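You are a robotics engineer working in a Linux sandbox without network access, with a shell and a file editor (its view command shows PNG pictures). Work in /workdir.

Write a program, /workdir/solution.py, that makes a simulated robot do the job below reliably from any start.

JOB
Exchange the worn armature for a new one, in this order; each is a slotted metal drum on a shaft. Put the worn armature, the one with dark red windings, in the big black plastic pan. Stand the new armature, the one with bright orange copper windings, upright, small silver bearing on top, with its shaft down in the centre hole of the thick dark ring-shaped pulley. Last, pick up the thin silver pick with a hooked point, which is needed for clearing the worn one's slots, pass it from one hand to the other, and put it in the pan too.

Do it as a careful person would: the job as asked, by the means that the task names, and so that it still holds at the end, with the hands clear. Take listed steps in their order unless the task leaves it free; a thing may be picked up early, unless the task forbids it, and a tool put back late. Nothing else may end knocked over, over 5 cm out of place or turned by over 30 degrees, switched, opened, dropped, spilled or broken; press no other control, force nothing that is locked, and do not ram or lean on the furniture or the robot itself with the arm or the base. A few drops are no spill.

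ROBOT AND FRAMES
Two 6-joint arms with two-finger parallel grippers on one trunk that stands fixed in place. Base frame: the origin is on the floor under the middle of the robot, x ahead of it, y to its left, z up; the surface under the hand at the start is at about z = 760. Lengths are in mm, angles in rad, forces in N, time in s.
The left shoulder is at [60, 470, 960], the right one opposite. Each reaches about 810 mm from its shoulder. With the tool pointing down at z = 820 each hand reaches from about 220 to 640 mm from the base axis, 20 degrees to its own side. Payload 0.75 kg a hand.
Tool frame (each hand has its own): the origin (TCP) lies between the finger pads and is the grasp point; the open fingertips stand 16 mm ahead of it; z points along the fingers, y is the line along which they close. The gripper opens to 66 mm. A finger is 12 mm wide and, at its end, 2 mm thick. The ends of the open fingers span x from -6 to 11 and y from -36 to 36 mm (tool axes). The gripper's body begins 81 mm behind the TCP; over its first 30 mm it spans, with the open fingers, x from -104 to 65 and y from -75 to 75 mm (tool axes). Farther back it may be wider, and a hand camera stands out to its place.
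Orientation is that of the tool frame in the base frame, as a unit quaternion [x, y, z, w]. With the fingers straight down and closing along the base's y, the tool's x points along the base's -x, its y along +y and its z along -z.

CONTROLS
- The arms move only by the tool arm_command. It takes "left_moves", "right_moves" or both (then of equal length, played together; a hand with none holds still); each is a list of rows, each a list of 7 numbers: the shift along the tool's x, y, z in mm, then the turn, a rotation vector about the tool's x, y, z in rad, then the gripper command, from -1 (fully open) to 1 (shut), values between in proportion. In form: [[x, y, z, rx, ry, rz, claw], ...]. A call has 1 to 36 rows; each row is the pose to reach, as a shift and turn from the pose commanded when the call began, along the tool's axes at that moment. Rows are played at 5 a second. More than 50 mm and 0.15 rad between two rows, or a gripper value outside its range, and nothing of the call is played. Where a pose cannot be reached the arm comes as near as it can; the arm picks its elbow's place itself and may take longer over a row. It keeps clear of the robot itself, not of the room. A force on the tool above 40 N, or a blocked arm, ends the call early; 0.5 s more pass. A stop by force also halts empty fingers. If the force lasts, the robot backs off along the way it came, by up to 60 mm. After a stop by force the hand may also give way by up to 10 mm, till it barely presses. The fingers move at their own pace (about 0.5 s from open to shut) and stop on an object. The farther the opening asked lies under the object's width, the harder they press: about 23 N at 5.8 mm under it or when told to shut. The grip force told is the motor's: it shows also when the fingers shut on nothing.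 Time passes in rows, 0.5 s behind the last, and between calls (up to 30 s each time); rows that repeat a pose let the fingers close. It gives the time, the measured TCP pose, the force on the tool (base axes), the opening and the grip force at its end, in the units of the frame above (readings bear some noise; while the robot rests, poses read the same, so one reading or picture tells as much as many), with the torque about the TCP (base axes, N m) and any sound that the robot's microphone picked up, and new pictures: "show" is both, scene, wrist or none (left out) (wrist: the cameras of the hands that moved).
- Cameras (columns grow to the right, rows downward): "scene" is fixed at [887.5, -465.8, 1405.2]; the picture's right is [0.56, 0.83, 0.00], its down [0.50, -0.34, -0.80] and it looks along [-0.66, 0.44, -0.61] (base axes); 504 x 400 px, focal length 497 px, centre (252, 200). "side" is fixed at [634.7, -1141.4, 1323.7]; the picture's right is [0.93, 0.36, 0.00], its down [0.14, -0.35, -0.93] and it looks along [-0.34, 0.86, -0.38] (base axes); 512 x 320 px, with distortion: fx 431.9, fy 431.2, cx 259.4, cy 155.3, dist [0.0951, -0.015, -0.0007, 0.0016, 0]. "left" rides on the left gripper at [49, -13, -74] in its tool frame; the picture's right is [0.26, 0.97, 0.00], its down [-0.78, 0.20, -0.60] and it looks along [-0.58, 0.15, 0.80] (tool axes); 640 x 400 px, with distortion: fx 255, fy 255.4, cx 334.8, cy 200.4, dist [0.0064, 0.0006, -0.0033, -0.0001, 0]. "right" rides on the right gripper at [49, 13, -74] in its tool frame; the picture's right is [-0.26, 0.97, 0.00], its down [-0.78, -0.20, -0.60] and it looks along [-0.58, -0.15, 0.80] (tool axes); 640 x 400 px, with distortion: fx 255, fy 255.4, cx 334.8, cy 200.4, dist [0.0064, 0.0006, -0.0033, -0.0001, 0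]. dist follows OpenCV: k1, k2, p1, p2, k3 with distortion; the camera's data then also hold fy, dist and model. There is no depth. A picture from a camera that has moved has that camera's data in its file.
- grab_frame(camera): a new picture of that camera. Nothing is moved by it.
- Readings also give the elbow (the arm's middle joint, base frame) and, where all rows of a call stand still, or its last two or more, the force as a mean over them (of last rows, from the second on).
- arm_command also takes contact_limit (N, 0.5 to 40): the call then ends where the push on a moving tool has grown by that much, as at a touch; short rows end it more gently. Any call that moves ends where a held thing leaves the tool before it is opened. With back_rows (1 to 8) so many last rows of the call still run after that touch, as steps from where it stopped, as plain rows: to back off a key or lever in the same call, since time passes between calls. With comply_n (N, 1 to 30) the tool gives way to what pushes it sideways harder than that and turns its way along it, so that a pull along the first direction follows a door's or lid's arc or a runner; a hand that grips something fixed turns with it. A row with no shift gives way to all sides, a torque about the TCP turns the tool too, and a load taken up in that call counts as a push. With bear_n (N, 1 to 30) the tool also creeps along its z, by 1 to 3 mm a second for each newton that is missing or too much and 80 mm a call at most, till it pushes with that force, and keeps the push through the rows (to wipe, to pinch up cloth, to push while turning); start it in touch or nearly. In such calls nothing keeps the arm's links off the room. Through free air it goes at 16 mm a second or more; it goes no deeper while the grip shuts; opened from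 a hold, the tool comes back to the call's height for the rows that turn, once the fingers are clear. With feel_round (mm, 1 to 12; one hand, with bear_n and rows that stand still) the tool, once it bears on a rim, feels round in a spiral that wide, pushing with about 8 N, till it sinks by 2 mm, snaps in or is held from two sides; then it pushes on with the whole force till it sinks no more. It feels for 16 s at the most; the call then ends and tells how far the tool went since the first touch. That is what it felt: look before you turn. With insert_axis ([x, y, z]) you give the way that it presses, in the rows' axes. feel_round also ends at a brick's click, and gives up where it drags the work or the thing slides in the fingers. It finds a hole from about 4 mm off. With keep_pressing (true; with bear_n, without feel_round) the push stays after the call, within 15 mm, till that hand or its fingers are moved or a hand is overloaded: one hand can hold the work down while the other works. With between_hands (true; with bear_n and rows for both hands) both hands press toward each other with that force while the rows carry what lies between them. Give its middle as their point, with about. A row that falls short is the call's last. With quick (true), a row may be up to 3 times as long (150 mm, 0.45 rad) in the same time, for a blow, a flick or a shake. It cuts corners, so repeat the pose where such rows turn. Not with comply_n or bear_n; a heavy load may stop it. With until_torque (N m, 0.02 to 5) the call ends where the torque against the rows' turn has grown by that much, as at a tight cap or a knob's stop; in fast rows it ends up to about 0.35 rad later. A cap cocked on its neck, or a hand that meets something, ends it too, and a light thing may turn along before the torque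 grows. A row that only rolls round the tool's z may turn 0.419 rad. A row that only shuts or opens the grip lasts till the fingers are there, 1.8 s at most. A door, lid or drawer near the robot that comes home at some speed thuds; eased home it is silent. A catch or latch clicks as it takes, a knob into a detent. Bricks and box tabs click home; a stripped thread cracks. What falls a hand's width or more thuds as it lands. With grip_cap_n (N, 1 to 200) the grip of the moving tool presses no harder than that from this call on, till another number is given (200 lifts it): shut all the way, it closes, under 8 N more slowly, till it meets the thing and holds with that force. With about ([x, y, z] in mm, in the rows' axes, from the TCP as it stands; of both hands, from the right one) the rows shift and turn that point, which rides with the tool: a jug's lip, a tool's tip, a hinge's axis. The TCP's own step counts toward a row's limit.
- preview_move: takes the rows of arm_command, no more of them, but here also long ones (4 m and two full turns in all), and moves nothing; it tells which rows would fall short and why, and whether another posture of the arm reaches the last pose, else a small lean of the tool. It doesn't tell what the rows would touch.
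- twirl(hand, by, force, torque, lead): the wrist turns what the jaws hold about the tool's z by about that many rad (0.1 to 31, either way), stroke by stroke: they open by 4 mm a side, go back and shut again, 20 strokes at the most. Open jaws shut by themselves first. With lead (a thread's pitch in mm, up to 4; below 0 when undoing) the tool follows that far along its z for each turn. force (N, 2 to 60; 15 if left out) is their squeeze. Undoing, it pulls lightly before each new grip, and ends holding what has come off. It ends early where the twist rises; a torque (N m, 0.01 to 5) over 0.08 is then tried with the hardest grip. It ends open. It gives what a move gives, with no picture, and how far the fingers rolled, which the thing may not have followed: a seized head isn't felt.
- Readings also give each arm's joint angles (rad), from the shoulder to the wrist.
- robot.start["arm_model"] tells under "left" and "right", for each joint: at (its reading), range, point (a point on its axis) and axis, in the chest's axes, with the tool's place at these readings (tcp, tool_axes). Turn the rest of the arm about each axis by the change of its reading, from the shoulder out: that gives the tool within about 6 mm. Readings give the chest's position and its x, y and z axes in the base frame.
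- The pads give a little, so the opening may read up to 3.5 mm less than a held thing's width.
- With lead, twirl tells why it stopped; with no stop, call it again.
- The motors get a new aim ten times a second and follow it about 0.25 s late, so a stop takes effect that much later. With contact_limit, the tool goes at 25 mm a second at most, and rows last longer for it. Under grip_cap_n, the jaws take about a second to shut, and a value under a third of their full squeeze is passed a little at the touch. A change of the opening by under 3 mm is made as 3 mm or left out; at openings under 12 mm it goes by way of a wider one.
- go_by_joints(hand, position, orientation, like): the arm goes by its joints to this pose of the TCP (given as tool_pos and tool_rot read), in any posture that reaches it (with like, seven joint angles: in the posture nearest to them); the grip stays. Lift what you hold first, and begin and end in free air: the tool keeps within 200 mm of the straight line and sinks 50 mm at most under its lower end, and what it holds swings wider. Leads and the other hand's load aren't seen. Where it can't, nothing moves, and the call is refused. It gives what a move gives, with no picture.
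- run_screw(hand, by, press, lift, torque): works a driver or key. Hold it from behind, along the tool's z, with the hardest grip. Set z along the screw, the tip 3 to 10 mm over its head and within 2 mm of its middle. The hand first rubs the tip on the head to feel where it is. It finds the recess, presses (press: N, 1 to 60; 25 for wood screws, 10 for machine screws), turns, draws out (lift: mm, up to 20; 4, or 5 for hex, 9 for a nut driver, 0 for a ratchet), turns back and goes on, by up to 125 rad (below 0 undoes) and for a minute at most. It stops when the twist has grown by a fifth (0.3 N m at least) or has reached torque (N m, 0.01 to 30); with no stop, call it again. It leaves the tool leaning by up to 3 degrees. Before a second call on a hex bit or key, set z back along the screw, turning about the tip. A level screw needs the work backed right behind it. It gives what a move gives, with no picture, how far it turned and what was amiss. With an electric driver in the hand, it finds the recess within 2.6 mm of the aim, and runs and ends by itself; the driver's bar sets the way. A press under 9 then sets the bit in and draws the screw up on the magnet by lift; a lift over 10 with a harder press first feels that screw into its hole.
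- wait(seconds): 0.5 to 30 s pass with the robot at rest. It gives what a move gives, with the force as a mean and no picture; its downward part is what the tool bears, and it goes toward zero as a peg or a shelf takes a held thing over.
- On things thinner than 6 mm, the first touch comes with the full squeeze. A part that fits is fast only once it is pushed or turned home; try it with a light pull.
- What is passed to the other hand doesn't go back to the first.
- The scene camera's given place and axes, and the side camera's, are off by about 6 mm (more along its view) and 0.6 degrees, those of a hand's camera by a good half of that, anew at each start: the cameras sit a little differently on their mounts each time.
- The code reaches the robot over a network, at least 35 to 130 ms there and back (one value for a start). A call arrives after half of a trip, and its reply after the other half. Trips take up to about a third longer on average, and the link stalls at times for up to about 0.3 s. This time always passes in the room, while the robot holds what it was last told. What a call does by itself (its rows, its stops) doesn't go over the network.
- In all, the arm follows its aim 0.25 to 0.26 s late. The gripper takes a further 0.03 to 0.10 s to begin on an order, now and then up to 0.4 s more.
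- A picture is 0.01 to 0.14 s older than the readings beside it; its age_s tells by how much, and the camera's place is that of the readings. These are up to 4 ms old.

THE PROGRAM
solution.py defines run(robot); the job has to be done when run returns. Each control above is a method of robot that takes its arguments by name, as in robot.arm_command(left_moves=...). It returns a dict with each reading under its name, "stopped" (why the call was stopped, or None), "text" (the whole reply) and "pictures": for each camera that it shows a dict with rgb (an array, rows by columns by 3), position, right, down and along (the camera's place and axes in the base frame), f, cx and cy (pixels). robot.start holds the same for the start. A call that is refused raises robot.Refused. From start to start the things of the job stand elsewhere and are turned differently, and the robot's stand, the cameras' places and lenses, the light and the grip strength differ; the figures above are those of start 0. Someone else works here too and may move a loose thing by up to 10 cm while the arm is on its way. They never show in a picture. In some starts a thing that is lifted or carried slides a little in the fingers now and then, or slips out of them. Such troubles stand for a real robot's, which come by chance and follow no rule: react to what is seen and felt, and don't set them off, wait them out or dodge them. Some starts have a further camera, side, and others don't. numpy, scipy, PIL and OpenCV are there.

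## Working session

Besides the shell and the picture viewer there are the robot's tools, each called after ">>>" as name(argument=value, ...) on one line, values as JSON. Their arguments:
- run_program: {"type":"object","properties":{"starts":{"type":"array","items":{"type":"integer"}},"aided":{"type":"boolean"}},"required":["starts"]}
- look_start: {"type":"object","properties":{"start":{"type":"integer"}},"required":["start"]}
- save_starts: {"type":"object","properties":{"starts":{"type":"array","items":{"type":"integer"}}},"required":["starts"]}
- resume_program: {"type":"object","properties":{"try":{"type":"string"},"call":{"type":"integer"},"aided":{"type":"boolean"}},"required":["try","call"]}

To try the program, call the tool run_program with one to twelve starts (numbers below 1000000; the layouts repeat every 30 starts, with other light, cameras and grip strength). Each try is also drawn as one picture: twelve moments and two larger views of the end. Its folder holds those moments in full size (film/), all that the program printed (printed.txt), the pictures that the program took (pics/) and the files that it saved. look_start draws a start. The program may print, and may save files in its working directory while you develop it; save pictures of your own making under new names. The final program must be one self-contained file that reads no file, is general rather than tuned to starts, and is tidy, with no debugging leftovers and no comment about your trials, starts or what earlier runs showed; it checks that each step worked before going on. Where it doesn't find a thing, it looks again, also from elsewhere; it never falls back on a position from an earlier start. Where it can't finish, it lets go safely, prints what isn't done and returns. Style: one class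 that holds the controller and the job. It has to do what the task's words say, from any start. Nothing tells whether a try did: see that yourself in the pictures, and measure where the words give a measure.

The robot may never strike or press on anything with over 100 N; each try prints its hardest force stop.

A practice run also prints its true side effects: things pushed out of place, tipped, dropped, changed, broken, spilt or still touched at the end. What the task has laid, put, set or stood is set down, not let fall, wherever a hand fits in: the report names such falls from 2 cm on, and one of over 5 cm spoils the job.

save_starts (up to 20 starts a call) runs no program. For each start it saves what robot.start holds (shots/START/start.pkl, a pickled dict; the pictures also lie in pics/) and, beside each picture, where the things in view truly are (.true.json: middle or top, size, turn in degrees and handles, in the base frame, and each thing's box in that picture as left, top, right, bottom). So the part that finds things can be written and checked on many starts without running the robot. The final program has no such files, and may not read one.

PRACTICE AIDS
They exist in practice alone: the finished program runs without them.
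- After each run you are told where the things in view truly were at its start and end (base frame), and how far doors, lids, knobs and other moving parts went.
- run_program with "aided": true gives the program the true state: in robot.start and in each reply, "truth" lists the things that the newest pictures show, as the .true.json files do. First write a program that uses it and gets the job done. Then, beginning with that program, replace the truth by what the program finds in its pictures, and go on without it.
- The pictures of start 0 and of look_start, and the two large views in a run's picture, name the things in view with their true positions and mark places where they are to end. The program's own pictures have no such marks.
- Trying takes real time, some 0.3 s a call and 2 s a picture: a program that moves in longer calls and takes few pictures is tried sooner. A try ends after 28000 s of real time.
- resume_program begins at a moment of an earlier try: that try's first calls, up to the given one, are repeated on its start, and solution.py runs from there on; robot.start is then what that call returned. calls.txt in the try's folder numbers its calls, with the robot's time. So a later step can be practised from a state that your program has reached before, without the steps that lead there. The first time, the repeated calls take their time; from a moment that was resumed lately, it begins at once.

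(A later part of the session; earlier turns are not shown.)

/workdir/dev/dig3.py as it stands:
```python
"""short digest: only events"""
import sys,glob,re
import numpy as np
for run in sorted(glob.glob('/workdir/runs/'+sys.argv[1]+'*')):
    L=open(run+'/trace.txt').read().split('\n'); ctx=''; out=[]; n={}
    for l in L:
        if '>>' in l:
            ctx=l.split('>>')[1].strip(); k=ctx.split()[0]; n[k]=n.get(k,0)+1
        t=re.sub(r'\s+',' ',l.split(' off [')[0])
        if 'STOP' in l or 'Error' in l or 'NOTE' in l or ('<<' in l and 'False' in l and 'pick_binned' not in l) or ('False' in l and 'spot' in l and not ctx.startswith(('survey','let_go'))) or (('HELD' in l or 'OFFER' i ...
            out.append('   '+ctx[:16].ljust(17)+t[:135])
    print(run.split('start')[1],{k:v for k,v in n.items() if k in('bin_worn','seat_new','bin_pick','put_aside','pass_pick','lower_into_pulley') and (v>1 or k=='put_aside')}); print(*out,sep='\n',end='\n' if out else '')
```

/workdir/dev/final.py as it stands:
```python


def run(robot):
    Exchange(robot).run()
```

>>> run_program(starts=[200,201,202,203,204,205,206,207,208,209,196,197], aided=true)

```text
start 200: the program ran to its end; ended at 243 s after 128 calls; force stops 0; side effects: none; picture: runs/027_start200/film.png
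truly, at the start (base frame, mm): armature middle [437.0, -227.0, 815.0], turned -2.0 degrees; drain pan middle [342.0, -442.0, 789.0], turned 111.0 degrees; new armature middle [415.0, 152.0, 815.0], turned -37.0 degrees; pulley bore top [420.0, -100.0, 763.0], turned -90.0 degrees; hook pick middle [262.0, -28.0, 764.0], turned 162.0 degrees; new armature bearing middle [415.0, 152.0, 859.0], turned to -0.0 degrees (shut 0.0, open 360.0); armature bearing middle [437.0, -227.0, 859.0], turned to -0.0 degrees (shut 0.0, open 360.0); scorched slot wedge middle [405.0, -215.0, 829.0], turned -2.0 degrees; pulley middle [420.0, -100.0, 778.0], turned -90.0 degrees; scorched slot wedge middle [408.0, -246.0, 829.0], turned -2.0 degrees; pulley bearing middle [420.0, -100.0, 781.0], turned to -0.0 degrees (shut 0.0, open 360.0); compressor shaft middle [576.0, 54.0, 878.0], turned to -0.0 degrees (shut 0.0, open 360.0); slot wedge middle [410.0, -206.0, 814.0], turned -2.0 degrees; slot wedge middle [418.0, -198.0, 814.0], turned -2.0 degrees; slot wedge middle [427.0, -194.0, 814.0], turned -2.0 degrees; socket wrench middle [534.0, -50.0, 768.0], turned 4.0 degrees
truly, at the end (base frame, mm): armature middle [331.0, -429.0, 801.0], turned 37.0 degrees; drain pan middle [343.0, -446.0, 789.0], turned 111.0 degrees; new armature middle [422.0, -100.0, 818.0], turned -129.0 degrees; pulley bore top [420.0, -100.0, 763.0], turned -90.0 degrees; hook pick middle [364.0, -498.0, 771.0], turned -164.0 degrees; scorched slot wedge middle [337.0, -440.0, 836.0], turned 37.0 degrees; scorched slot wedge middle [309.0, -426.0, 831.0], turned 37.0 degrees; slot wedge middle [322.0, -448.0, 828.0], turned 37.0 degrees; slot wedge middle [313.0, -443.0, 826.0], turned 37.0 degrees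; armature bearing middle [344.0, -396.0, 828.0], turned to -0.0 degrees (shut 0.0, open 360.0); slot wedge middle [300.0, -430.0, 816.0], turned 37.0 degrees; new armature bearing middle [422.0, -100.0, 862.0], turned to -0.1 degrees (shut 0.0, open 360.0); screwdriver middle [670.0, -351.0, 778.0], turned 17.0 degrees; pulley middle [420.0, -100.0, 778.0], turned -90.0 degrees; pulley bearing middle [420.0, -100.0, 781.0], turned to -0.0 degrees (shut 0.0, open 360.0); wire scrap middle [545.0, -166.0, 766.0], turned -82.0 degrees
truly, parts that move: new armature bearing turns from 0 (shut) to 360 (open) degrees: -0 at the start, -0.1 to -0 on the way, -0.1 at the end; armature bearing turns from 0 (shut) to 360 (open) degrees: -0 at the start, -0 to -0 on the way, -0 at the end; pulley bearing turns from 0 (shut) to 360 (open) degrees: -0 at the start, -0 to -0 on the way, -0 at the end; compressor shaft turns from 0 (shut) to 360 (open) degrees: -0 at the start, -0 to -0 on the way, -0 at the end; long nose pliers handle turns from 0 (shut) to 32 (open) degrees: 0 at the start, 0 to 0 on the way, 0 at the end
Done.

start 201: the program ran to its end; ended at 261 s after 131 calls; force stops 0; side effects: none; picture: runs/027_start201/film.png
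truly, at the start (base frame, mm): armature middle [481.0, -170.0, 815.0], turned -82.0 degrees; drain pan middle [380.0, -351.0, 789.0], turned -16.0 degrees; new armature middle [373.0, 116.0, 815.0], turned 61.0 degrees; pulley bore top [470.0, -50.0, 763.0], turned -90.0 degrees; hook pick middle [315.0, -105.0, 764.0], turned -77.0 degrees; new armature bearing middle [373.0, 116.0, 859.0], turned to -0.0 degrees (shut 0.0, open 360.0); armature bearing middle [481.0, -170.0, 859.0], turned to -0.0 degrees (shut 0.0, open 360.0); pulley middle [470.0, -50.0, 778.0], turned -90.0 degrees; pulley bearing middle [470.0, -50.0, 781.0], turned to -0.0 degrees (shut 0.0, open 360.0); scorched slot wedge middle [457.0, -145.0, 829.0], turned -82.0 degrees; scorched slot wedge middle [487.0, -136.0, 829.0], turned -82.0 degrees; compressor shaft middle [626.0, 104.0, 878.0], turned to -0.0 degrees (shut 0.0, open 360.0); socket wrench middle [584.0, 0.0, 768.0], turned 4.0 degrees; compressor middle [630.0, 111.0, 820.0], turned -90.0 degrees
truly, at the end (base frame, mm): armature middle [354.0, -354.0, 801.0], turned -87.0 degrees; drain pan middle [380.0, -351.0, 789.0], turned -16.0 degrees; new armature middle [471.0, -49.0, 818.0], turned -1.0 degrees; hook pick middle [441.0, -373.0, 772.0], turned 102.0 degrees; slot wedge middle [342.0, -375.0, 825.0], turned -87.0 degrees; slot wedge middle [336.0, -366.0, 828.0], turned -87.0 degrees; slot wedge middle [333.0, -356.0, 828.0], turned -87.0 degrees; slot wedge middle [331.0, -346.0, 825.0], turned -87.0 degrees; armature bearing middle [388.0, -342.0, 827.0], turned to 2.9 degrees (shut 0.0, open 360.0); scorched slot wedge middle [350.0, -319.0, 813.0], turned -87.0 degrees; slot wedge middle [345.0, -321.0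, 796.0], turned -87.0 degrees; slot wedge middle [352.0, -322.0, 788.0], turned -87.0 degrees; scorched slot wedge middle [370.0, -322.0, 790.0], turned -87.0 degrees
truly, parts that move: new armature bearing turns from 0 (shut) to 360 (open) degrees: -0 at the start, -0 to -0 on the way, 0 at the end; armature bearing turns from 0 (shut) to 360 (open) degrees: -0 at the start, -0 to 2.9 on the way, 2.9 at the end; pulley bearing turns from 0 (shut) to 360 (open) degrees: -0 at the start, -0 to -0 on the way, -0 at the end; compressor shaft turns from 0 (shut) to 360 (open) degrees: -0 at the start, -0 to -0 on the way, -0 at the end; long nose pliers handle turns from 0 (shut) to 32 (open) degrees: 0 at the start, 0 to 0 on the way, 0 at the end; puller tip slides from -50 (shut) to 20 (open) mm: -0 at the start, -0 to -0 on the way, -0 at the end
Done.

start 202: the program ran to its end; ended at 243 s after 136 calls; force stops 0; side effects: none; picture: runs/027_start202/film.png
truly, at the start (base frame, mm): armature middle [423.0, -95.0, 815.0], turned -83.0 degrees; drain pan middle [433.0, -303.0, 789.0], turned -66.0 degrees; new armature middle [348.0, 270.0, 815.0], turned -144.0 degrees; pulley bore top [470.0, 50.0, 763.0], turned -90.0 degrees; hook pick middle [367.0, 39.0, 764.0], turned -73.0 degrees; new armature bearing middle [348.0, 270.0, 859.0], turned to 0.0 degrees (shut 0.0, open 360.0); armature bearing middle [423.0, -95.0, 859.0], turned to -0.0 degrees (shut 0.0, open 360.0); scorched slot wedge middle [399.0, -70.0, 829.0], turned -83.0 degrees; scorched slot wedge middle [429.0, -61.0, 829.0], turned -83.0 degrees; slot wedge middle [408.0, -64.0, 814.0], turned -83.0 degrees; pulley middle [470.0, 50.0, 778.0], turned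 -90.0 degrees; slot wedge middle [418.0, -61.0, 814.0], turned -83.0 degrees; pulley bearing middle [470.0, 50.0, 781.0], turned to -0.0 degrees (shut 0.0, open 360.0); slot wedge middle [393.0, -79.0, 814.0], turned -83.0 degrees; compressor shaft middle [626.0, 204.0, 878.0], turned to -0.0 degrees (shut 0.0, open 360.0); socket wrench middle [584.0, 100.0, 768.0], turned 4.0 degrees
truly, at the end (base frame, mm): armature middle [421.0, -280.0, 801.0], turned -42.0 degrees; drain pan middle [438.0, -303.0, 789.0], turned -65.0 degrees; new armature middle [470.0, 49.0, 818.0], turned -124.0 degrees; hook pick middle [468.0, -325.0, 768.0], turned -90.0 degrees; slot wedge middle [395.0, -290.0, 821.0], turned -42.0 degrees; scorched slot wedge middle [390.0, -259.0, 807.0], turned -42.0 degrees; slot wedge middle [392.0, -265.0, 790.0], turned -42.0 degrees; armature bearing middle [429.0, -245.0, 828.0], turned to -0.0 degrees (shut 0.0, open 360.0); scorched slot wedge middle [411.0, -247.0, 786.0], turned -42.0 degrees; compressor shaft middle [626.0, 204.0, 878.0], turned to -0.0 degrees (shut 0.0, open 360.0); compressor middle [630.0, 211.0, 820.0], turned -90.0 degrees; new armature bearing middle [470.0, 49.0, 862.0], turned to -0.0 degrees (shut 0.0, open 360.0)
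truly, parts that move: new armature bearing turns from 0 (shut) to 360 (open) degrees: 0 at the start, 0 to 0 on the way, -0 at the end; armature bearing turns from 0 (shut) to 360 (open) degrees: -0 at the start, -0 to -0 on the way, -0 at the end; pulley bearing turns from 0 (shut) to 360 (open) degrees: -0 at the start, -0 to -0 on the way, -0 at the end; compressor shaft turns from 0 (shut) to 360 (open) degrees: -0 at the start, -0 to -0 on the way, -0 at the end; long nose pliers handle turns from 0 (shut) to 32 (open) degrees: 0 at the start, 0 to 0 on the way, 0 at the end; puller tip slides from -50 (shut) to 20 (open) mm: -0 at the start, -0 to -0 on the way, -0 at the end
The worn armature slipped out of the fingers.
Done.

start 203: the program ran to its end; ended at 248 s after 138 calls; force stops 0; side effects: none; picture: runs/027_start203/film.png
truly, at the start (base frame, mm): armature middle [483.0, -107.0, 815.0], turned -8.0 degrees; drain pan middle [445.0, -319.0, 789.0], turned -74.0 degrees; new armature middle [359.0, 193.0, 815.0], turned -82.0 degrees; pulley bore top [470.0, 50.0, 763.0], turned -90.0 degrees; hook pick middle [295.0, -71.0, 764.0], turned -101.0 degrees; new armature bearing middle [359.0, 193.0, 859.0], turned to 0.0 degrees (shut 0.0, open 360.0); pulley middle [470.0, 50.0, 778.0], turned -90.0 degrees; pulley bearing middle [470.0, 50.0, 781.0], turned to -0.0 degrees (shut 0.0, open 360.0); armature bearing middle [483.0, -107.0, 859.0], turned to -0.0 degrees (shut 0.0, open 360.0); scorched slot wedge middle [452.0, -123.0, 829.0], turned -8.0 degrees; compressor shaft middle [626.0, 204.0, 878.0], turned to -0.0 degrees (shut 0.0, open 360.0); socket wrench middle [584.0, 100.0, 768.0], turned 4.0 degrees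; compressor middle [630.0, 211.0, 820.0], turned -90.0 degrees; cold chisel middle [679.0, 133.0, 770.0], turned 1.0 degrees; extension bar middle [664.0, -56.0, 770.0], turned -164.0 degrees; 8 mm spanner middle [711.0, 74.0, 767.0], turned 147.0 degrees
truly, at the end (base frame, mm): armature middle [405.0, -291.0, 801.0], turned 2.0 degrees; drain pan middle [445.0, -319.0, 789.0], turned -74.0 degrees; new armature middle [470.0, 52.0, 818.0], turned -114.0 degrees; hook pick middle [471.0, -333.0, 768.0], turned -90.0 degrees; slot wedge middle [391.0, -312.0, 824.0], turned 2.0 degrees; slot wedge middle [382.0, -309.0, 819.0], turned 2.0 degrees; scorched slot wedge middle [373.0, -293.0, 820.0], turned 2.0 degrees; armature bearing middle [399.0, -256.0, 828.0], turned to 0.0 degrees (shut 0.0, open 360.0); scorched slot wedge middle [372.0, -274.0, 795.0], turned 2.0 degrees; compressor shaft middle [626.0, 204.0, 878.0], turned to -0.0 degrees (shut 0.0, open 360.0); compressor middle [630.0, 211.0, 820.0], turned -90.0 degrees; new armature bearing middle [470.0, 52.0, 862.0], turned to 0.0 degrees (shut 0.0, open 360.0)
truly, parts that move: new armature bearing turns from 0 (shut) to 360 (open) degrees: 0 at the start, 0 to 0 on the way, 0 at the end; pulley bearing turns from 0 (shut) to 360 (open) degrees: -0 at the start, -0 to -0 on the way, -0 at the end; armature bearing turns from 0 (shut) to 360 (open) degrees: -0 at the start, -0 to -0 on the way, 0 at the end; compressor shaft turns from 0 (shut) to 360 (open) degrees: -0 at the start, -0 to -0 on the way, -0 at the end; long nose pliers handle turns from 0 (shut) to 32 (open) degrees: 0 at the start, 0 to 0 on the way, 0 at the end; puller tip slides from -50 (shut) to 20 (open) mm: -0 at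 the start, -0 to -0 on the way, -0 at the end
Done.

start 204: the program ran to its end; ended at 227 s after 122 calls; force stops 0; side effects: none; picture: runs/027_start204/film.png
truly, at the start (base frame, mm): armature middle [403.0, -87.0, 815.0], turned 90.0 degrees; drain pan middle [349.0, -284.0, 789.0], turned 10.0 degrees; new armature middle [420.0, 209.0, 815.0], turned -96.0 degrees; pulley bore top [420.0, 50.0, 763.0], turned -90.0 degrees; hook pick middle [289.0, -73.0, 764.0], turned -167.0 degrees; new armature bearing middle [420.0, 209.0, 859.0], turned to 0.0 degrees (shut 0.0, open 360.0); armature bearing middle [403.0, -87.0, 859.0], turned to -0.0 degrees (shut 0.0, open 360.0); scorched slot wedge middle [392.0, -120.0, 829.0], turned 90.0 degrees; scorched slot wedge middle [423.0, -115.0, 829.0], turned 90.0 degrees; pulley middle [420.0, 50.0, 778.0], turned -90.0 degrees; pulley bearing middle [420.0, 50.0, 781.0], turned to -0.0 degrees (shut 0.0, open 360.0); slot wedge middle [370.0, -77.0, 814.0], turned 90.0 degrees; slot wedge middle [375.0, -67.0, 814.0], turned 90.0 degrees; slot wedge middle [383.0, -59.0, 814.0], turned 90.0 degrees; slot wedge middle [392.0, -54.0, 814.0], turned 90.0 degrees; slot wedge middle [403.0, -53.0, 814.0], turned 90.0 degrees
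truly, at the end (base frame, mm): armature middle [384.0, -280.0, 801.0], turned 109.0 degrees; drain pan middle [350.0, -284.0, 789.0], turned 10.0 degrees; new armature middle [419.0, 52.0, 818.0], turned -109.0 degrees; pulley bore top [420.0, 50.0, 763.0], turned -90.0 degrees; hook pick middle [291.0, -294.0, 772.0], turned 90.0 degrees; slot wedge middle [375.0, -300.0, 827.0], turned 109.0 degrees; slot wedge middle [367.0, -293.0, 828.0], turned 109.0 degrees; scorched slot wedge middle [392.0, -296.0, 833.0], turned 109.0 degrees; slot wedge middle [360.0, -285.0, 826.0], turned 109.0 degrees; slot wedge middle [356.0, -260.0, 806.0], turned 109.0 degrees; armature bearing middle [408.0, -254.0, 828.0], turned to -0.0 degrees (shut 0.0, open 360.0); slot wedge middle [360.0, -255.0, 798.0], turned 109.0 degrees; slot wedge middle [366.0, -252.0, 789.0], turned 109.0 degrees; compressor shaft middle [576.0, 204.0, 878.0], turned to -0.0 degrees (shut 0.0, open 360.0); compressor middle [580.0, 211.0, 820.0], turned -90.0 degrees; new armature bearing middle [419.0, 52.0, 862.0], turned to 0.0 degrees (shut 0.0, open 360.0)
truly, parts that move: new armature bearing turns from 0 (shut) to 360 (open) degrees: 0 at the start, 0 to 0 on the way, 0 at the end; armature bearing turns from 0 (shut) to 360 (open) degrees: -0 at the start, -0 to -0 on the way, -0 at the end; pulley bearing turns from 0 (shut) to 360 (open) degrees: -0 at the start, -0 to -0 on the way, 0 at the end; compressor shaft turns from 0 (shut) to 360 (open) degrees: -0 at the start, -0 to -0 on the way, -0 at the end; long nose pliers handle turns from 0 (shut) to 32 (open) degrees: 0 at the start, 0 to 0 on the way, 0 at the end
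Done.

start 205: the program ran to its end; ended at 233 s after 133 calls; force stops 0; side effects: none; picture: runs/027_start205/film.png
truly, at the start (base frame, mm): armature middle [436.0, -72.0, 815.0], turned -73.0 degrees; drain pan middle [337.0, -262.0, 789.0], turned 102.0 degrees; new armature middle [362.0, 274.0, 815.0], turned 146.0 degrees; pulley bore top [470.0, 50.0, 763.0], turned -90.0 degrees; hook pick middle [292.0, 49.0, 764.0], turned 0.0 degrees; armature bearing middle [436.0, -72.0, 859.0], turned to -0.0 degrees (shut 0.0, open 360.0); scorched slot wedge middle [409.0, -51.0, 829.0], turned -73.0 degrees; slot wedge middle [403.0, -61.0, 814.0], turned -73.0 degrees; new armature bearing middle [362.0, 274.0, 859.0], turned to -0.0 degrees (shut 0.0, open 360.0); scorched slot wedge middle [437.0, -38.0, 829.0], turned -73.0 degrees; slot wedge middle [416.0, -44.0, 814.0], turned -73.0 degrees; slot wedge middle [426.0, -39.0, 814.0], turned -73.0 degrees; pulley middle [470.0, 50.0, 778.0], turned -90.0 degrees; pulley bearing middle [470.0, 50.0, 781.0], turned to -0.0 degrees (shut 0.0, open 360.0); compressor shaft middle [626.0, 204.0, 878.0], turned to -0.0 degrees (shut 0.0, open 360.0); socket wrench middle [584.0, 100.0, 768.0], turned 4.0 degrees
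truly, at the end (base frame, mm): armature middle [335.0, -242.0, 801.0], turned -39.0 degrees; drain pan middle [338.0, -263.0, 789.0], turned 102.0 degrees; new armature middle [470.0, 48.0, 818.0], turned 105.0 degrees; hook pick middle [346.0, -327.0, 768.0], turned 15.0 degrees; slot wedge middle [332.0, -263.0, 828.0], turned -39.0 degrees; slot wedge middle [342.0, -265.0, 825.0], turned -39.0 degrees; slot wedge middle [322.0, -259.0, 828.0], turned -39.0 degrees; slot wedge middle [313.0, -253.0, 825.0], turned -39.0 degrees; armature bearing middle [348.0, -208.0, 827.0], turned to -9.1 degrees (shut 0.0, open 360.0); compressor shaft middle [626.0, 204.0, 878.0], turned to -0.0 degrees (shut 0.0, open 360.0); compressor middle [630.0, 211.0, 820.0], turned -90.0 degrees; new armature bearing middle [470.0, 48.0, 862.0], turned to -0.0 degrees (shut 0.0, open 360.0)
truly, parts that move: armature bearing turns from 0 (shut) to 360 (open) degrees: -0 at the start, -9.1 to -0 on the way, -9.1 at the end; new armature bearing turns from 0 (shut) to 360 (open) degrees: -0 at the start, -0 to -0 on the way, -0 at the end; pulley bearing turns from 0 (shut) to 360 (open) degrees: -0 at the start, -0 to -0 on the way, -0 at the end; compressor shaft turns from 0 (shut) to 360 (open) degrees: -0 at the start, -0 to -0 on the way, -0 at the end
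Done.

start 206: the program ran to its end; ended at 286 s after 140 calls; force stops 0; side effects: none; picture: runs/027_start206/film.png
truly, at the start (base frame, mm): armature middle [482.0, -172.0, 815.0], turned 161.0 degrees; drain pan middle [385.0, -441.0, 789.0], turned -111.0 degrees; new armature middle [373.0, 55.0, 815.0], turned -4.0 degrees; pulley bore top [470.0, -50.0, 763.0], turned -90.0 degrees; hook pick middle [362.0, -105.0, 764.0], turned -75.0 degrees; new armature bearing middle [373.0, 55.0, 859.0], turned to -0.0 degrees (shut 0.0, open 360.0); armature bearing middle [482.0, -172.0, 859.0], turned to -0.0 degrees (shut 0.0, open 360.0); pulley middle [470.0, -50.0, 778.0], turned -90.0 degrees; pulley bearing middle [470.0, -50.0, 781.0], turned to -0.0 degrees (shut 0.0, open 360.0); socket wrench middle [584.0, 0.0, 768.0], turned 4.0 degrees; compressor shaft middle [626.0, 104.0, 878.0], turned to -0.0 degrees (shut 0.0, open 360.0); compressor middle [630.0, 111.0, 820.0], turned -90.0 degrees
truly, at the end (base frame, mm): armature middle [392.0, -412.0, 801.0], turned 158.0 degrees; drain pan middle [385.0, -441.0, 789.0], turned -111.0 degrees; new armature middle [469.0, -48.0, 818.0], turned 103.0 degrees; hook pick middle [371.0, -480.0, 772.0], turned 166.0 degrees; slot wedge middle [376.0, -427.0, 828.0], turned 158.0 degrees; slot wedge middle [370.0, -419.0, 827.0], turned 158.0 degrees; slot wedge middle [385.0, -434.0, 827.0], turned 158.0 degrees; armature bearing middle [417.0, -387.0, 828.0], turned to -0.0 degrees (shut 0.0, open 360.0); slot wedge middle [365.0, -410.0, 823.0], turned 158.0 degrees; slot wedge middle [363.0, -401.0, 817.0], turned 158.0 degrees; scorched slot wedge middle [427.0,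 -423.0, 801.0], turned 158.0 degrees; slot wedge middle [373.0, -384.0, 792.0], turned 158.0 degrees; screwdriver middle [720.0, -301.0, 778.0], turned 17.0 degrees; new armature bearing middle [469.0, -48.0, 862.0], turned to -0.0 degrees (shut 0.0, open 360.0); long nose pliers handle middle [732.0, -328.0, 770.0], turned to 0.0 degrees (shut 0.0, open 32.0); long nose pliers middle [745.0, -341.0, 770.0], turned 14.0 degrees
truly, parts that move: new armature bearing turns from 0 (shut) to 360 (open) degrees: -0 at the start, -0.1 to -0 on the way, -0 at the end; armature bearing turns from 0 (shut) to 360 (open) degrees: -0 at the start, -0 to -0 on the way, -0 at the end; pulley bearing turns from 0 (shut) to 360 (open) degrees: -0 at the start, -0 to -0 on the way, -0 at the end; compressor shaft turns from 0 (shut) to 360 (open) degrees: -0 at the start, -0 to -0 on the way, -0 at the end; long nose pliers handle turns from 0 (shut) to 32 (open) degrees: 0 at the start, 0 to 0 on the way, 0 at the end
The new armature is no longer where it was.
Done.

start 207: the program ran to its end; ended at 227 s after 119 calls; force stops 0; side effects: none; picture: runs/027_start207/film.png
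truly, at the start (base frame, mm): armature middle [462.0, -15.0, 815.0], turned -66.0 degrees; drain pan middle [356.0, -277.0, 789.0], turned 30.0 degrees; new armature middle [343.0, 302.0, 815.0], turned -128.0 degrees; pulley bore top [420.0, 100.0, 763.0], turned -90.0 degrees; hook pick middle [267.0, -29.0, 764.0], turned 112.0 degrees; new armature bearing middle [343.0, 302.0, 859.0], turned to -0.0 degrees (shut 0.0, open 360.0); pulley middle [420.0, 100.0, 778.0], turned -90.0 degrees; compressor shaft middle [576.0, 254.0, 878.0], turned to -0.0 degrees (shut 0.0, open 360.0); pulley bearing middle [420.0, 100.0, 781.0], turned to -0.0 degrees (shut 0.0, open 360.0); scorched slot wedge middle [458.0, 19.0, 829.0], turned -66.0 degrees; armature bearing middle [462.0, -15.0, 859.0], turned to -0.0 degrees (shut 0.0, open 360.0); scorched slot wedge middle [432.0, 2.0, 829.0], turned -66.0 degrees; slot wedge middle [448.0, 16.0, 814.0], turned -66.0 degrees; slot wedge middle [439.0, 11.0, 814.0], turned -66.0 degrees; socket wrench middle [534.0, 150.0, 768.0], turned 4.0 degrees; compressor middle [580.0, 261.0, 820.0], turned -90.0 degrees
truly, at the end (base frame, mm): armature middle [377.0, -266.0, 801.0], turned -72.0 degrees; drain pan middle [360.0, -275.0, 789.0], turned 30.0 degrees; new armature middle [418.0, 103.0, 818.0], turned -143.0 degrees; pulley bore top [420.0, 100.0, 763.0], turned -90.0 degrees; hook pick middle [297.0, -298.0, 772.0], turned 118.0 degrees; slot wedge middle [368.0, -288.0, 827.0], turned -72.0 degrees; slot wedge middle [377.0, -293.0, 823.0], turned -72.0 degrees; slot wedge middle [360.0, -280.0, 828.0], turned -72.0 degrees; slot wedge middle [354.0, -272.0, 826.0], turned -72.0 degrees; armature bearing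 middle [403.0, -242.0, 828.0], turned to -0.0 degrees (shut 0.0, open 360.0); scorched slot wedge middle [362.0, -233.0, 809.0], turned -72.0 degrees; scorched slot wedge middle [384.0, -233.0, 787.0], turned -72.0 degrees; compressor shaft middle [576.0, 254.0, 878.0], turned to -0.0 degrees (shut 0.0, open 360.0); compressor middle [580.0, 261.0, 820.0], turned -90.0 degrees; new armature bearing middle [418.0, 103.0, 862.0], turned to 0.0 degrees (shut 0.0, open 360.0); pulley middle [420.0, 100.0, 778.0], turned -90.0 degrees
truly, parts that move: new armature bearing turns from 0 (shut) to 360 (open) degrees: -0 at the start, -0 to -0 on the way, 0 at the end; compressor shaft turns from 0 (shut) to 360 (open) degrees: -0 at the start, -0 to -0 on the way, -0 at the end; pulley bearing turns from 0 (shut) to 360 (open) degrees: -0 at the start, -0 to -0 on the way, 0 at the end; armature bearing turns from 0 (shut) to 360 (open) degrees: -0 at the start, -0 to -0 on the way, -0 at the end; puller tip slides from -50 (shut) to 20 (open) mm: -0 at the start, -0 to -0 on the way, -0 at the end; long nose pliers handle turns from 0 (shut) to 32 (open) degrees: 0 at the start, 0 to 0 on the way, 0 at the end
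Done.

start 208: the program ran to its end; ended at 217 s after 119 calls; force stops 0; side effects: none; picture: runs/027_start208/film.png
truly, at the start (base frame, mm): armature middle [433.0, -61.0, 815.0], turned -83.0 degrees; drain pan middle [369.0, -245.0, 789.0], turned 73.0 degrees; new armature middle [385.0, 322.0, 815.0], turned -53.0 degrees; pulley bore top [470.0, 50.0, 763.0], turned -90.0 degrees; hook pick middle [323.0, 189.0, 764.0], turned 156.0 degrees; armature bearing middle [433.0, -61.0, 859.0], turned to -0.0 degrees (shut 0.0, open 360.0); new armature bearing middle [385.0, 322.0, 859.0], turned to -0.0 degrees (shut 0.0, open 360.0); scorched slot wedge middle [409.0, -36.0, 829.0], turned -83.0 degrees; slot wedge middle [403.0, -45.0, 814.0], turned -83.0 degrees; scorched slot wedge middle [439.0, -27.0, 829.0], turned -83.0 degrees; slot wedge middle [418.0, -30.0, 814.0], turned -83.0 degrees; slot wedge middle [429.0, -27.0, 814.0], turned -83.0 degrees; compressor shaft middle [626.0, 204.0, 878.0], turned to -0.0 degrees (shut 0.0, open 360.0); pulley middle [470.0, 50.0, 778.0], turned -90.0 degrees; pulley bearing middle [470.0, 50.0, 781.0], turned to -0.0 degrees (shut 0.0, open 360.0); compressor middle [630.0, 211.0, 820.0], turned -90.0 degrees
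truly, at the end (base frame, mm): armature middle [372.0, -222.0, 801.0], turned -72.0 degrees; drain pan middle [371.0, -242.0, 789.0], turned 72.0 degrees; new armature middle [468.0, 52.0, 818.0], turned -45.0 degrees; hook pick middle [343.0, -292.0, 772.0], turned 149.0 degrees; slot wedge middle [372.0, -248.0, 823.0], turned -72.0 degrees; slot wedge middle [363.0, -243.0, 827.0], turned -72.0 degrees; slot wedge middle [355.0, -235.0, 828.0], turned -72.0 degrees; slot wedge middle [349.0, -227.0, 826.0], turned -72.0 degrees; armature bearing middle [397.0, -197.0, 828.0], turned to -0.0 degrees (shut 0.0, open 360.0); scorched slot wedge middle [357.0, -188.0, 808.0], turned -72.0 degrees; slot wedge middle [354.0, -194.0, 791.0], turned -72.0 degrees; scorched slot wedge middle [379.0, -188.0, 786.0], turned -72.0 degrees; compressor shaft middle [626.0, 204.0, 878.0], turned to -0.0 degrees (shut 0.0, open 360.0); compressor middle [630.0, 211.0, 820.0], turned -90.0 degrees
truly, parts that move: armature bearing turns from 0 (shut) to 360 (open) degrees: -0 at the start, -0 to -0 on the way, -0 at the end; new armature bearing turns from 0 (shut) to 360 (open) degrees: -0 at the start, -0 to -0 on the way, 0 at the end; compressor shaft turns from 0 (shut) to 360 (open) degrees: -0 at the start, -0 to -0 on the way, -0 at the end; pulley bearing turns from 0 (shut) to 360 (open) degrees: -0 at the start, -0 to -0 on the way, -0 at the end; long nose pliers handle turns from 0 (shut) to 32 (open) degrees: 0 at the start, 0 to 0 on the way, 0 at the end
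Done.

start 209: the program ran to its end; ended at 281 s after 145 calls; force stops 0; side effects: none; picture: runs/027_start209/film.png
truly, at the start (base frame, mm): armature middle [445.0, -27.0, 815.0], turned 172.0 degrees; drain pan middle [329.0, -294.0, 789.0], turned -55.0 degrees; new armature middle [358.0, 375.0, 815.0], turned 5.0 degrees; pulley bore top [420.0, 100.0, 763.0], turned -90.0 degrees; hook pick middle [315.0, 102.0, 764.0], turned -100.0 degrees; armature bearing middle [445.0, -27.0, 859.0], turned to -0.0 degrees (shut 0.0, open 360.0); slot wedge middle [420.0, -3.0, 814.0], turned 172.0 degrees; scorched slot wedge middle [476.0, -42.0, 829.0], turned 172.0 degrees; slot wedge middle [429.0, 3.0, 814.0], turned 172.0 degrees; slot wedge middle [439.0, 7.0, 814.0], turned 172.0 degrees; new armature bearing middle [358.0, 375.0, 859.0], turned to -0.0 degrees (shut 0.0, open 360.0); compressor shaft middle [576.0, 254.0, 878.0], turned to -0.0 degrees (shut 0.0, open 360.0); pulley middle [420.0, 100.0, 778.0], turned -90.0 degrees; pulley bearing middle [420.0, 100.0, 781.0], turned to -0.0 degrees (shut 0.0, open 360.0); compressor middle [580.0, 261.0, 820.0], turned -90.0 degrees; socket wrench middle [534.0, 150.0, 768.0], turned 4.0 degrees
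truly, at the end (base frame, mm): armature middle [307.0, -274.0, 801.0], turned -158.0 degrees; drain pan middle [331.0, -295.0, 789.0], turned -55.0 degrees; new armature middle [421.0, 101.0, 818.0], turned 118.0 degrees; hook pick middle [353.0, -321.0, 768.0], turned 45.0 degrees; slot wedge middle [303.0, -295.0, 828.0], turned -158.0 degrees; slot wedge middle [314.0, -294.0, 828.0], turned -158.0 degrees; slot wedge middle [293.0, -294.0, 825.0], turned -158.0 degrees; slot wedge middle [324.0, -291.0, 825.0], turned -158.0 degrees; armature bearing middle [303.0, -238.0, 827.0], turned to -0.5 degrees (shut 0.0, open 360.0); scorched slot wedge middle [339.0, -256.0, 805.0], turned -158.0 degrees; compressor shaft middle [576.0, 254.0, 878.0], turned to -0.0 degrees (shut 0.0, open 360.0); compressor middle [580.0, 261.0, 820.0], turned -90.0 degrees; new armature bearing middle [421.0, 101.0, 862.0], turned to 0.7 degrees (shut 0.0, open 360.0); pulley middle [420.0, 100.0, 778.0], turned -90.0 degrees; pulley bearing middle [420.0, 100.0, 781.0], turned to -0.0 degrees (shut 0.0, open 360.0); socket wrench middle [534.0, 150.0, 768.0], turned 4.0 degrees
truly, parts that move: armature bearing turns from 0 (shut) to 360 (open) degrees: -0 at the start, -0.5 to -0 on the way, -0.5 at the end; new armature bearing turns from 0 (shut) to 360 (open) degrees: -0 at the start, -0.4 to 6.6 on the way, 0.7 at the end; compressor shaft turns from 0 (shut) to 360 (open) degrees: -0 at the start, -0 to -0 on the way, -0 at the end; pulley bearing turns from 0 (shut) to 360 (open) degrees: -0 at the start, -0 to -0 on the way, -0 at the end; long nose pliers handle turns from 0 (shut) to 32 (open) degrees: 0 at the start, 0 to 0 on the way, 0 at the end
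The new armature slipped out of the fingers.
The new armature is no longer where it was.
Done.

start 196: the program ran to its end; ended at 243 s after 132 calls; force stops 0; side effects: none; picture: runs/027_start196/film.png
truly, at the start (base frame, mm): armature middle [473.0, -97.0, 815.0], turned -83.0 degrees; drain pan middle [414.0, -271.0, 789.0], turned 1.0 degrees; new armature middle [408.0, 276.0, 815.0], turned -86.0 degrees; pulley bore top [470.0, 50.0, 763.0], turned -90.0 degrees; hook pick middle [388.0, 37.0, 764.0], turned -100.0 degrees; armature bearing middle [473.0, -97.0, 859.0], turned to -0.0 degrees (shut 0.0, open 360.0); slot wedge middle [443.0, -80.0, 814.0], turned -83.0 degrees; new armature bearing middle [408.0, 276.0, 859.0], turned to -0.0 degrees (shut 0.0, open 360.0); pulley middle [470.0, 50.0, 778.0], turned -90.0 degrees; pulley bearing middle [470.0, 50.0, 781.0], turned to -0.0 degrees (shut 0.0, open 360.0); compressor shaft middle [626.0, 204.0, 878.0], turned to -0.0 degrees (shut 0.0, open 360.0); socket wrench middle [584.0, 100.0, 768.0], turned 4.0 degrees; compressor middle [630.0, 211.0, 820.0], turned -90.0 degrees; extension bar middle [664.0, -56.0, 770.0], turned -164.0 degrees; cold chisel middle [679.0, 133.0, 770.0], turned 1.0 degrees; screwdriver middle [720.0, -201.0, 778.0], turned 17.0 degrees
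truly, at the end (base frame, mm): armature middle [437.0, -275.0, 801.0], turned -86.0 degrees; drain pan middle [414.0, -271.0, 789.0], turned 1.0 degrees; new armature middle [470.0, 52.0, 818.0], turned -131.0 degrees; hook pick middle [354.0, -271.0, 768.0], turned 93.0 degrees; slot wedge middle [412.0, -265.0, 823.0], turned -86.0 degrees; slot wedge middle [412.0, -256.0, 816.0], turned -86.0 degrees; slot wedge middle [415.0, -249.0, 809.0], turned -86.0 degrees; armature bearing middle [468.0, -258.0, 828.0], turned to 0.0 degrees (shut 0.0, open 360.0); scorched slot wedge middle [431.0, -239.0, 809.0], turned -86.0 degrees; slot wedge middle [426.0, -243.0, 792.0], turned -86.0 degrees; scorched slot wedge middle [452.0, -244.0, 787.0], turned -86.0 degrees; compressor shaft middle [626.0, 204.0, 878.0], turned to -0.0 degrees (shut 0.0, open 360.0)
truly, parts that move: armature bearing turns from 0 (shut) to 360 (open) degrees: -0 at the start, -0 to -0 on the way, 0 at the end; new armature bearing turns from 0 (shut) to 360 (open) degrees: -0 at the start, -0 to -0 on the way, 0 at the end; pulley bearing turns from 0 (shut) to 360 (open) degrees: -0 at the start, -0 to -0 on the way, -0 at the end; compressor shaft turns from 0 (shut) to 360 (open) degrees: -0 at the start, -0 to -0 on the way, -0 at the end; long nose pliers handle turns from 0 (shut) to 32 (open) degrees: 0 at the start, 0 to 0 on the way, 0 at the end
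The new armature is no longer where it was.
Done.

start 197: the program ran to its end; ended at 215 s after 117 calls; force stops 0; side effects: none; picture: runs/027_start197/film.png
truly, at the start (base frame, mm): armature middle [423.0, -33.0, 815.0], turned -174.0 degrees; drain pan middle [360.0, -277.0, 789.0], turned 143.0 degrees; new armature middle [271.0, 190.0, 815.0], turned -12.0 degrees; pulley bore top [420.0, 100.0, 763.0], turned -90.0 degrees; hook pick middle [317.0, 5.0, 764.0], turned -62.0 degrees; new armature bearing middle [271.0, 190.0, 859.0], turned to -0.0 degrees (shut 0.0, open 360.0); armature bearing middle [423.0, -33.0, 859.0], turned to -0.0 degrees (shut 0.0, open 360.0); slot wedge middle [400.0, -8.0, 814.0], turned -174.0 degrees; slot wedge middle [393.0, -16.0, 814.0], turned -174.0 degrees; slot wedge middle [389.0, -26.0, 814.0], turned -174.0 degrees; slot wedge middle [416.0, -67.0, 814.0], turned -174.0 degrees; slot wedge middle [406.0, -63.0, 814.0], turned -174.0 degrees; slot wedge middle [398.0, -56.0, 814.0], turned -174.0 degrees; pulley middle [420.0, 100.0, 778.0], turned -90.0 degrees; pulley bearing middle [420.0, 100.0, 781.0], turned to -0.0 degrees (shut 0.0, open 360.0); slot wedge middle [392.0, -47.0, 814.0], turned -174.0 degrees
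truly, at the end (base frame, mm): armature middle [377.0, -290.0, 801.0], turned 113.0 degrees; drain pan middle [360.0, -277.0, 789.0], turned 143.0 degrees; new armature middle [416.0, 103.0, 818.0], turned -4.0 degrees; pulley bore top [420.0, 100.0, 763.0], turned -90.0 degrees; hook pick middle [313.0, -240.0, 768.0], turned 45.0 degrees; slot wedge middle [364.0, -316.0, 820.0], turned 113.0 degrees; slot wedge middle [359.0, -308.0, 825.0], turned 113.0 degrees; slot wedge middle [356.0, -298.0, 828.0], turned 113.0 degrees; slot wedge middle [355.0, -287.0, 828.0], turned 113.0 degrees; scorched slot wedge middle [395.0, -322.0, 805.0], turned 113.0 degrees; armature bearing middle [412.0, -286.0, 827.0], turned to -0.0 degrees (shut 0.0, open 360.0); scorched slot wedge middle [408.0, -302.0, 784.0], turned 113.0 degrees; compressor shaft middle [576.0, 254.0, 878.0], turned to -0.0 degrees (shut 0.0, open 360.0); compressor middle [580.0, 261.0, 820.0], turned -90.0 degrees; new armature bearing middle [416.0, 103.0, 862.0], turned to -0.0 degrees (shut 0.0, open 360.0); pulley middle [420.0, 100.0, 778.0], turned -90.0 degrees
truly, parts that move: new armature bearing turns from 0 (shut) to 360 (open) degrees: -0 at the start, -0 to -0 on the way, -0 at the end; armature bearing turns from 0 (shut) to 360 (open) degrees: -0 at the start, -0 to -0 on the way, -0 at the end; pulley bearing turns from 0 (shut) to 360 (open) degrees: -0 at the start, -0 to -0 on the way, -0 at the end; compressor shaft turns from 0 (shut) to 360 (open) degrees: -0 at the start, -0 to -0 on the way, -0 at the end; long nose pliers handle turns from 0 (shut) to 32 (open) degrees: 0 at the start, 0 to 0 on the way, 0 at the end
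Done.
```

```bash
cd /workdir/dev && cat build.sh && ./build.sh job.py final.py && wc /workdir/solution.py && python -m pyflakes /workdir/solution.py; awk 'length>120' /workdir/solution.py | wc -l; python dig3.py 027 | tail -60
```

```text
#!/bin/bash
# usage: build.sh extra files...
cd /workdir/dev
cat vis.py det.py arm.py ctl.py "$@" | grep -v '^from \(vis\|det\|arm\|ctl\) import' > ../solution.py
python -m py_compile ../solution.py
 1431  8915 70428 /workdir/solution.py
0
196 {'seat_new': 2}
   seat_cost left   [53 t95] spot#21 l new False [423.6 271.2 815. ] tilt 0 az 0 (-) true [315 258 797] tilt 53 yaw -81.0
   seat_cost left   [54 t96] << take_armature False
   locate left new  [56 t100] spot#22 l new False [423.6 271.2 815. ] tilt 0 az 0 (-) true [315 258 797] tilt 53 yaw -81.0
   take_armature le [67 t111] spot#26 l new False [330.7 252.6 798.6] tilt 55 az 10 (-) true [315 258 797] tilt 53 yaw -81.0
197 {}
200 {}
201 {}
   carry right      [29 t52] NOTE shifted pan s0.41 (s0.52 w0.88) (s0.54 w0.89) true [ 380 -351 789] tilt 0 yaw -16.0
   carry right      [111 t211] NOTE shifted pan s0.44 (s0.46 w0.86) (-) true [ 380 -351 789] tilt 0 yaw -16.0
202 {'bin_worn': 2}
   carry right      [28 t49] STOP arm_command stopped in row 5 (right hand): the held thing left the tool; the commanded pose is now the measured 
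   carry right      [28 t51] << carry False
203 {}
204 {}
   take_armature ri [22 t42] spot#10 r worn False [407.9 -88.3 815. ] tilt 0 az 0 (-) true [403 -87 815] tilt 0 yaw 90.0
205 {}
206 {'seat_new': 2}
   take_armature le [58 t103] << take_armature False
   carry right      [123 t247] NOTE shifted pan s0.43 (-) (s0.59 w0.92) (-) true [ 385 -441 789] tilt 0 yaw -111.0
207 {}
   take_armature ri [22 t44] spot#10 r worn False [448.4 0.7 815. ] tilt 0 az 0 (s0.40 w0.62) true [462 -15 815] tilt 0 yaw -66.0
208 {}
209 {'seat_new': 3}
   carry left       [60 t103] STOP arm_command stopped in row 11 (left hand): the held thing left the tool; the commanded pose is now the measured 
   carry left       [60 t106] << carry False
   seat_cost left   [66 t112] spot#27 l new False [365.9 346.6 815. ] tilt 0 az 0 (-) true [365 326 797] tilt 124 yaw -27.0
   seat_cost left   [67 t114] << take_armature False
   take_armature le [77 t130] spot#31 l new False [364. 332.4 797.3] tilt 126 az 79 (-) true [365 327 796] tilt 125 yaw -27.0
python3.13: No module named pyflakes
```

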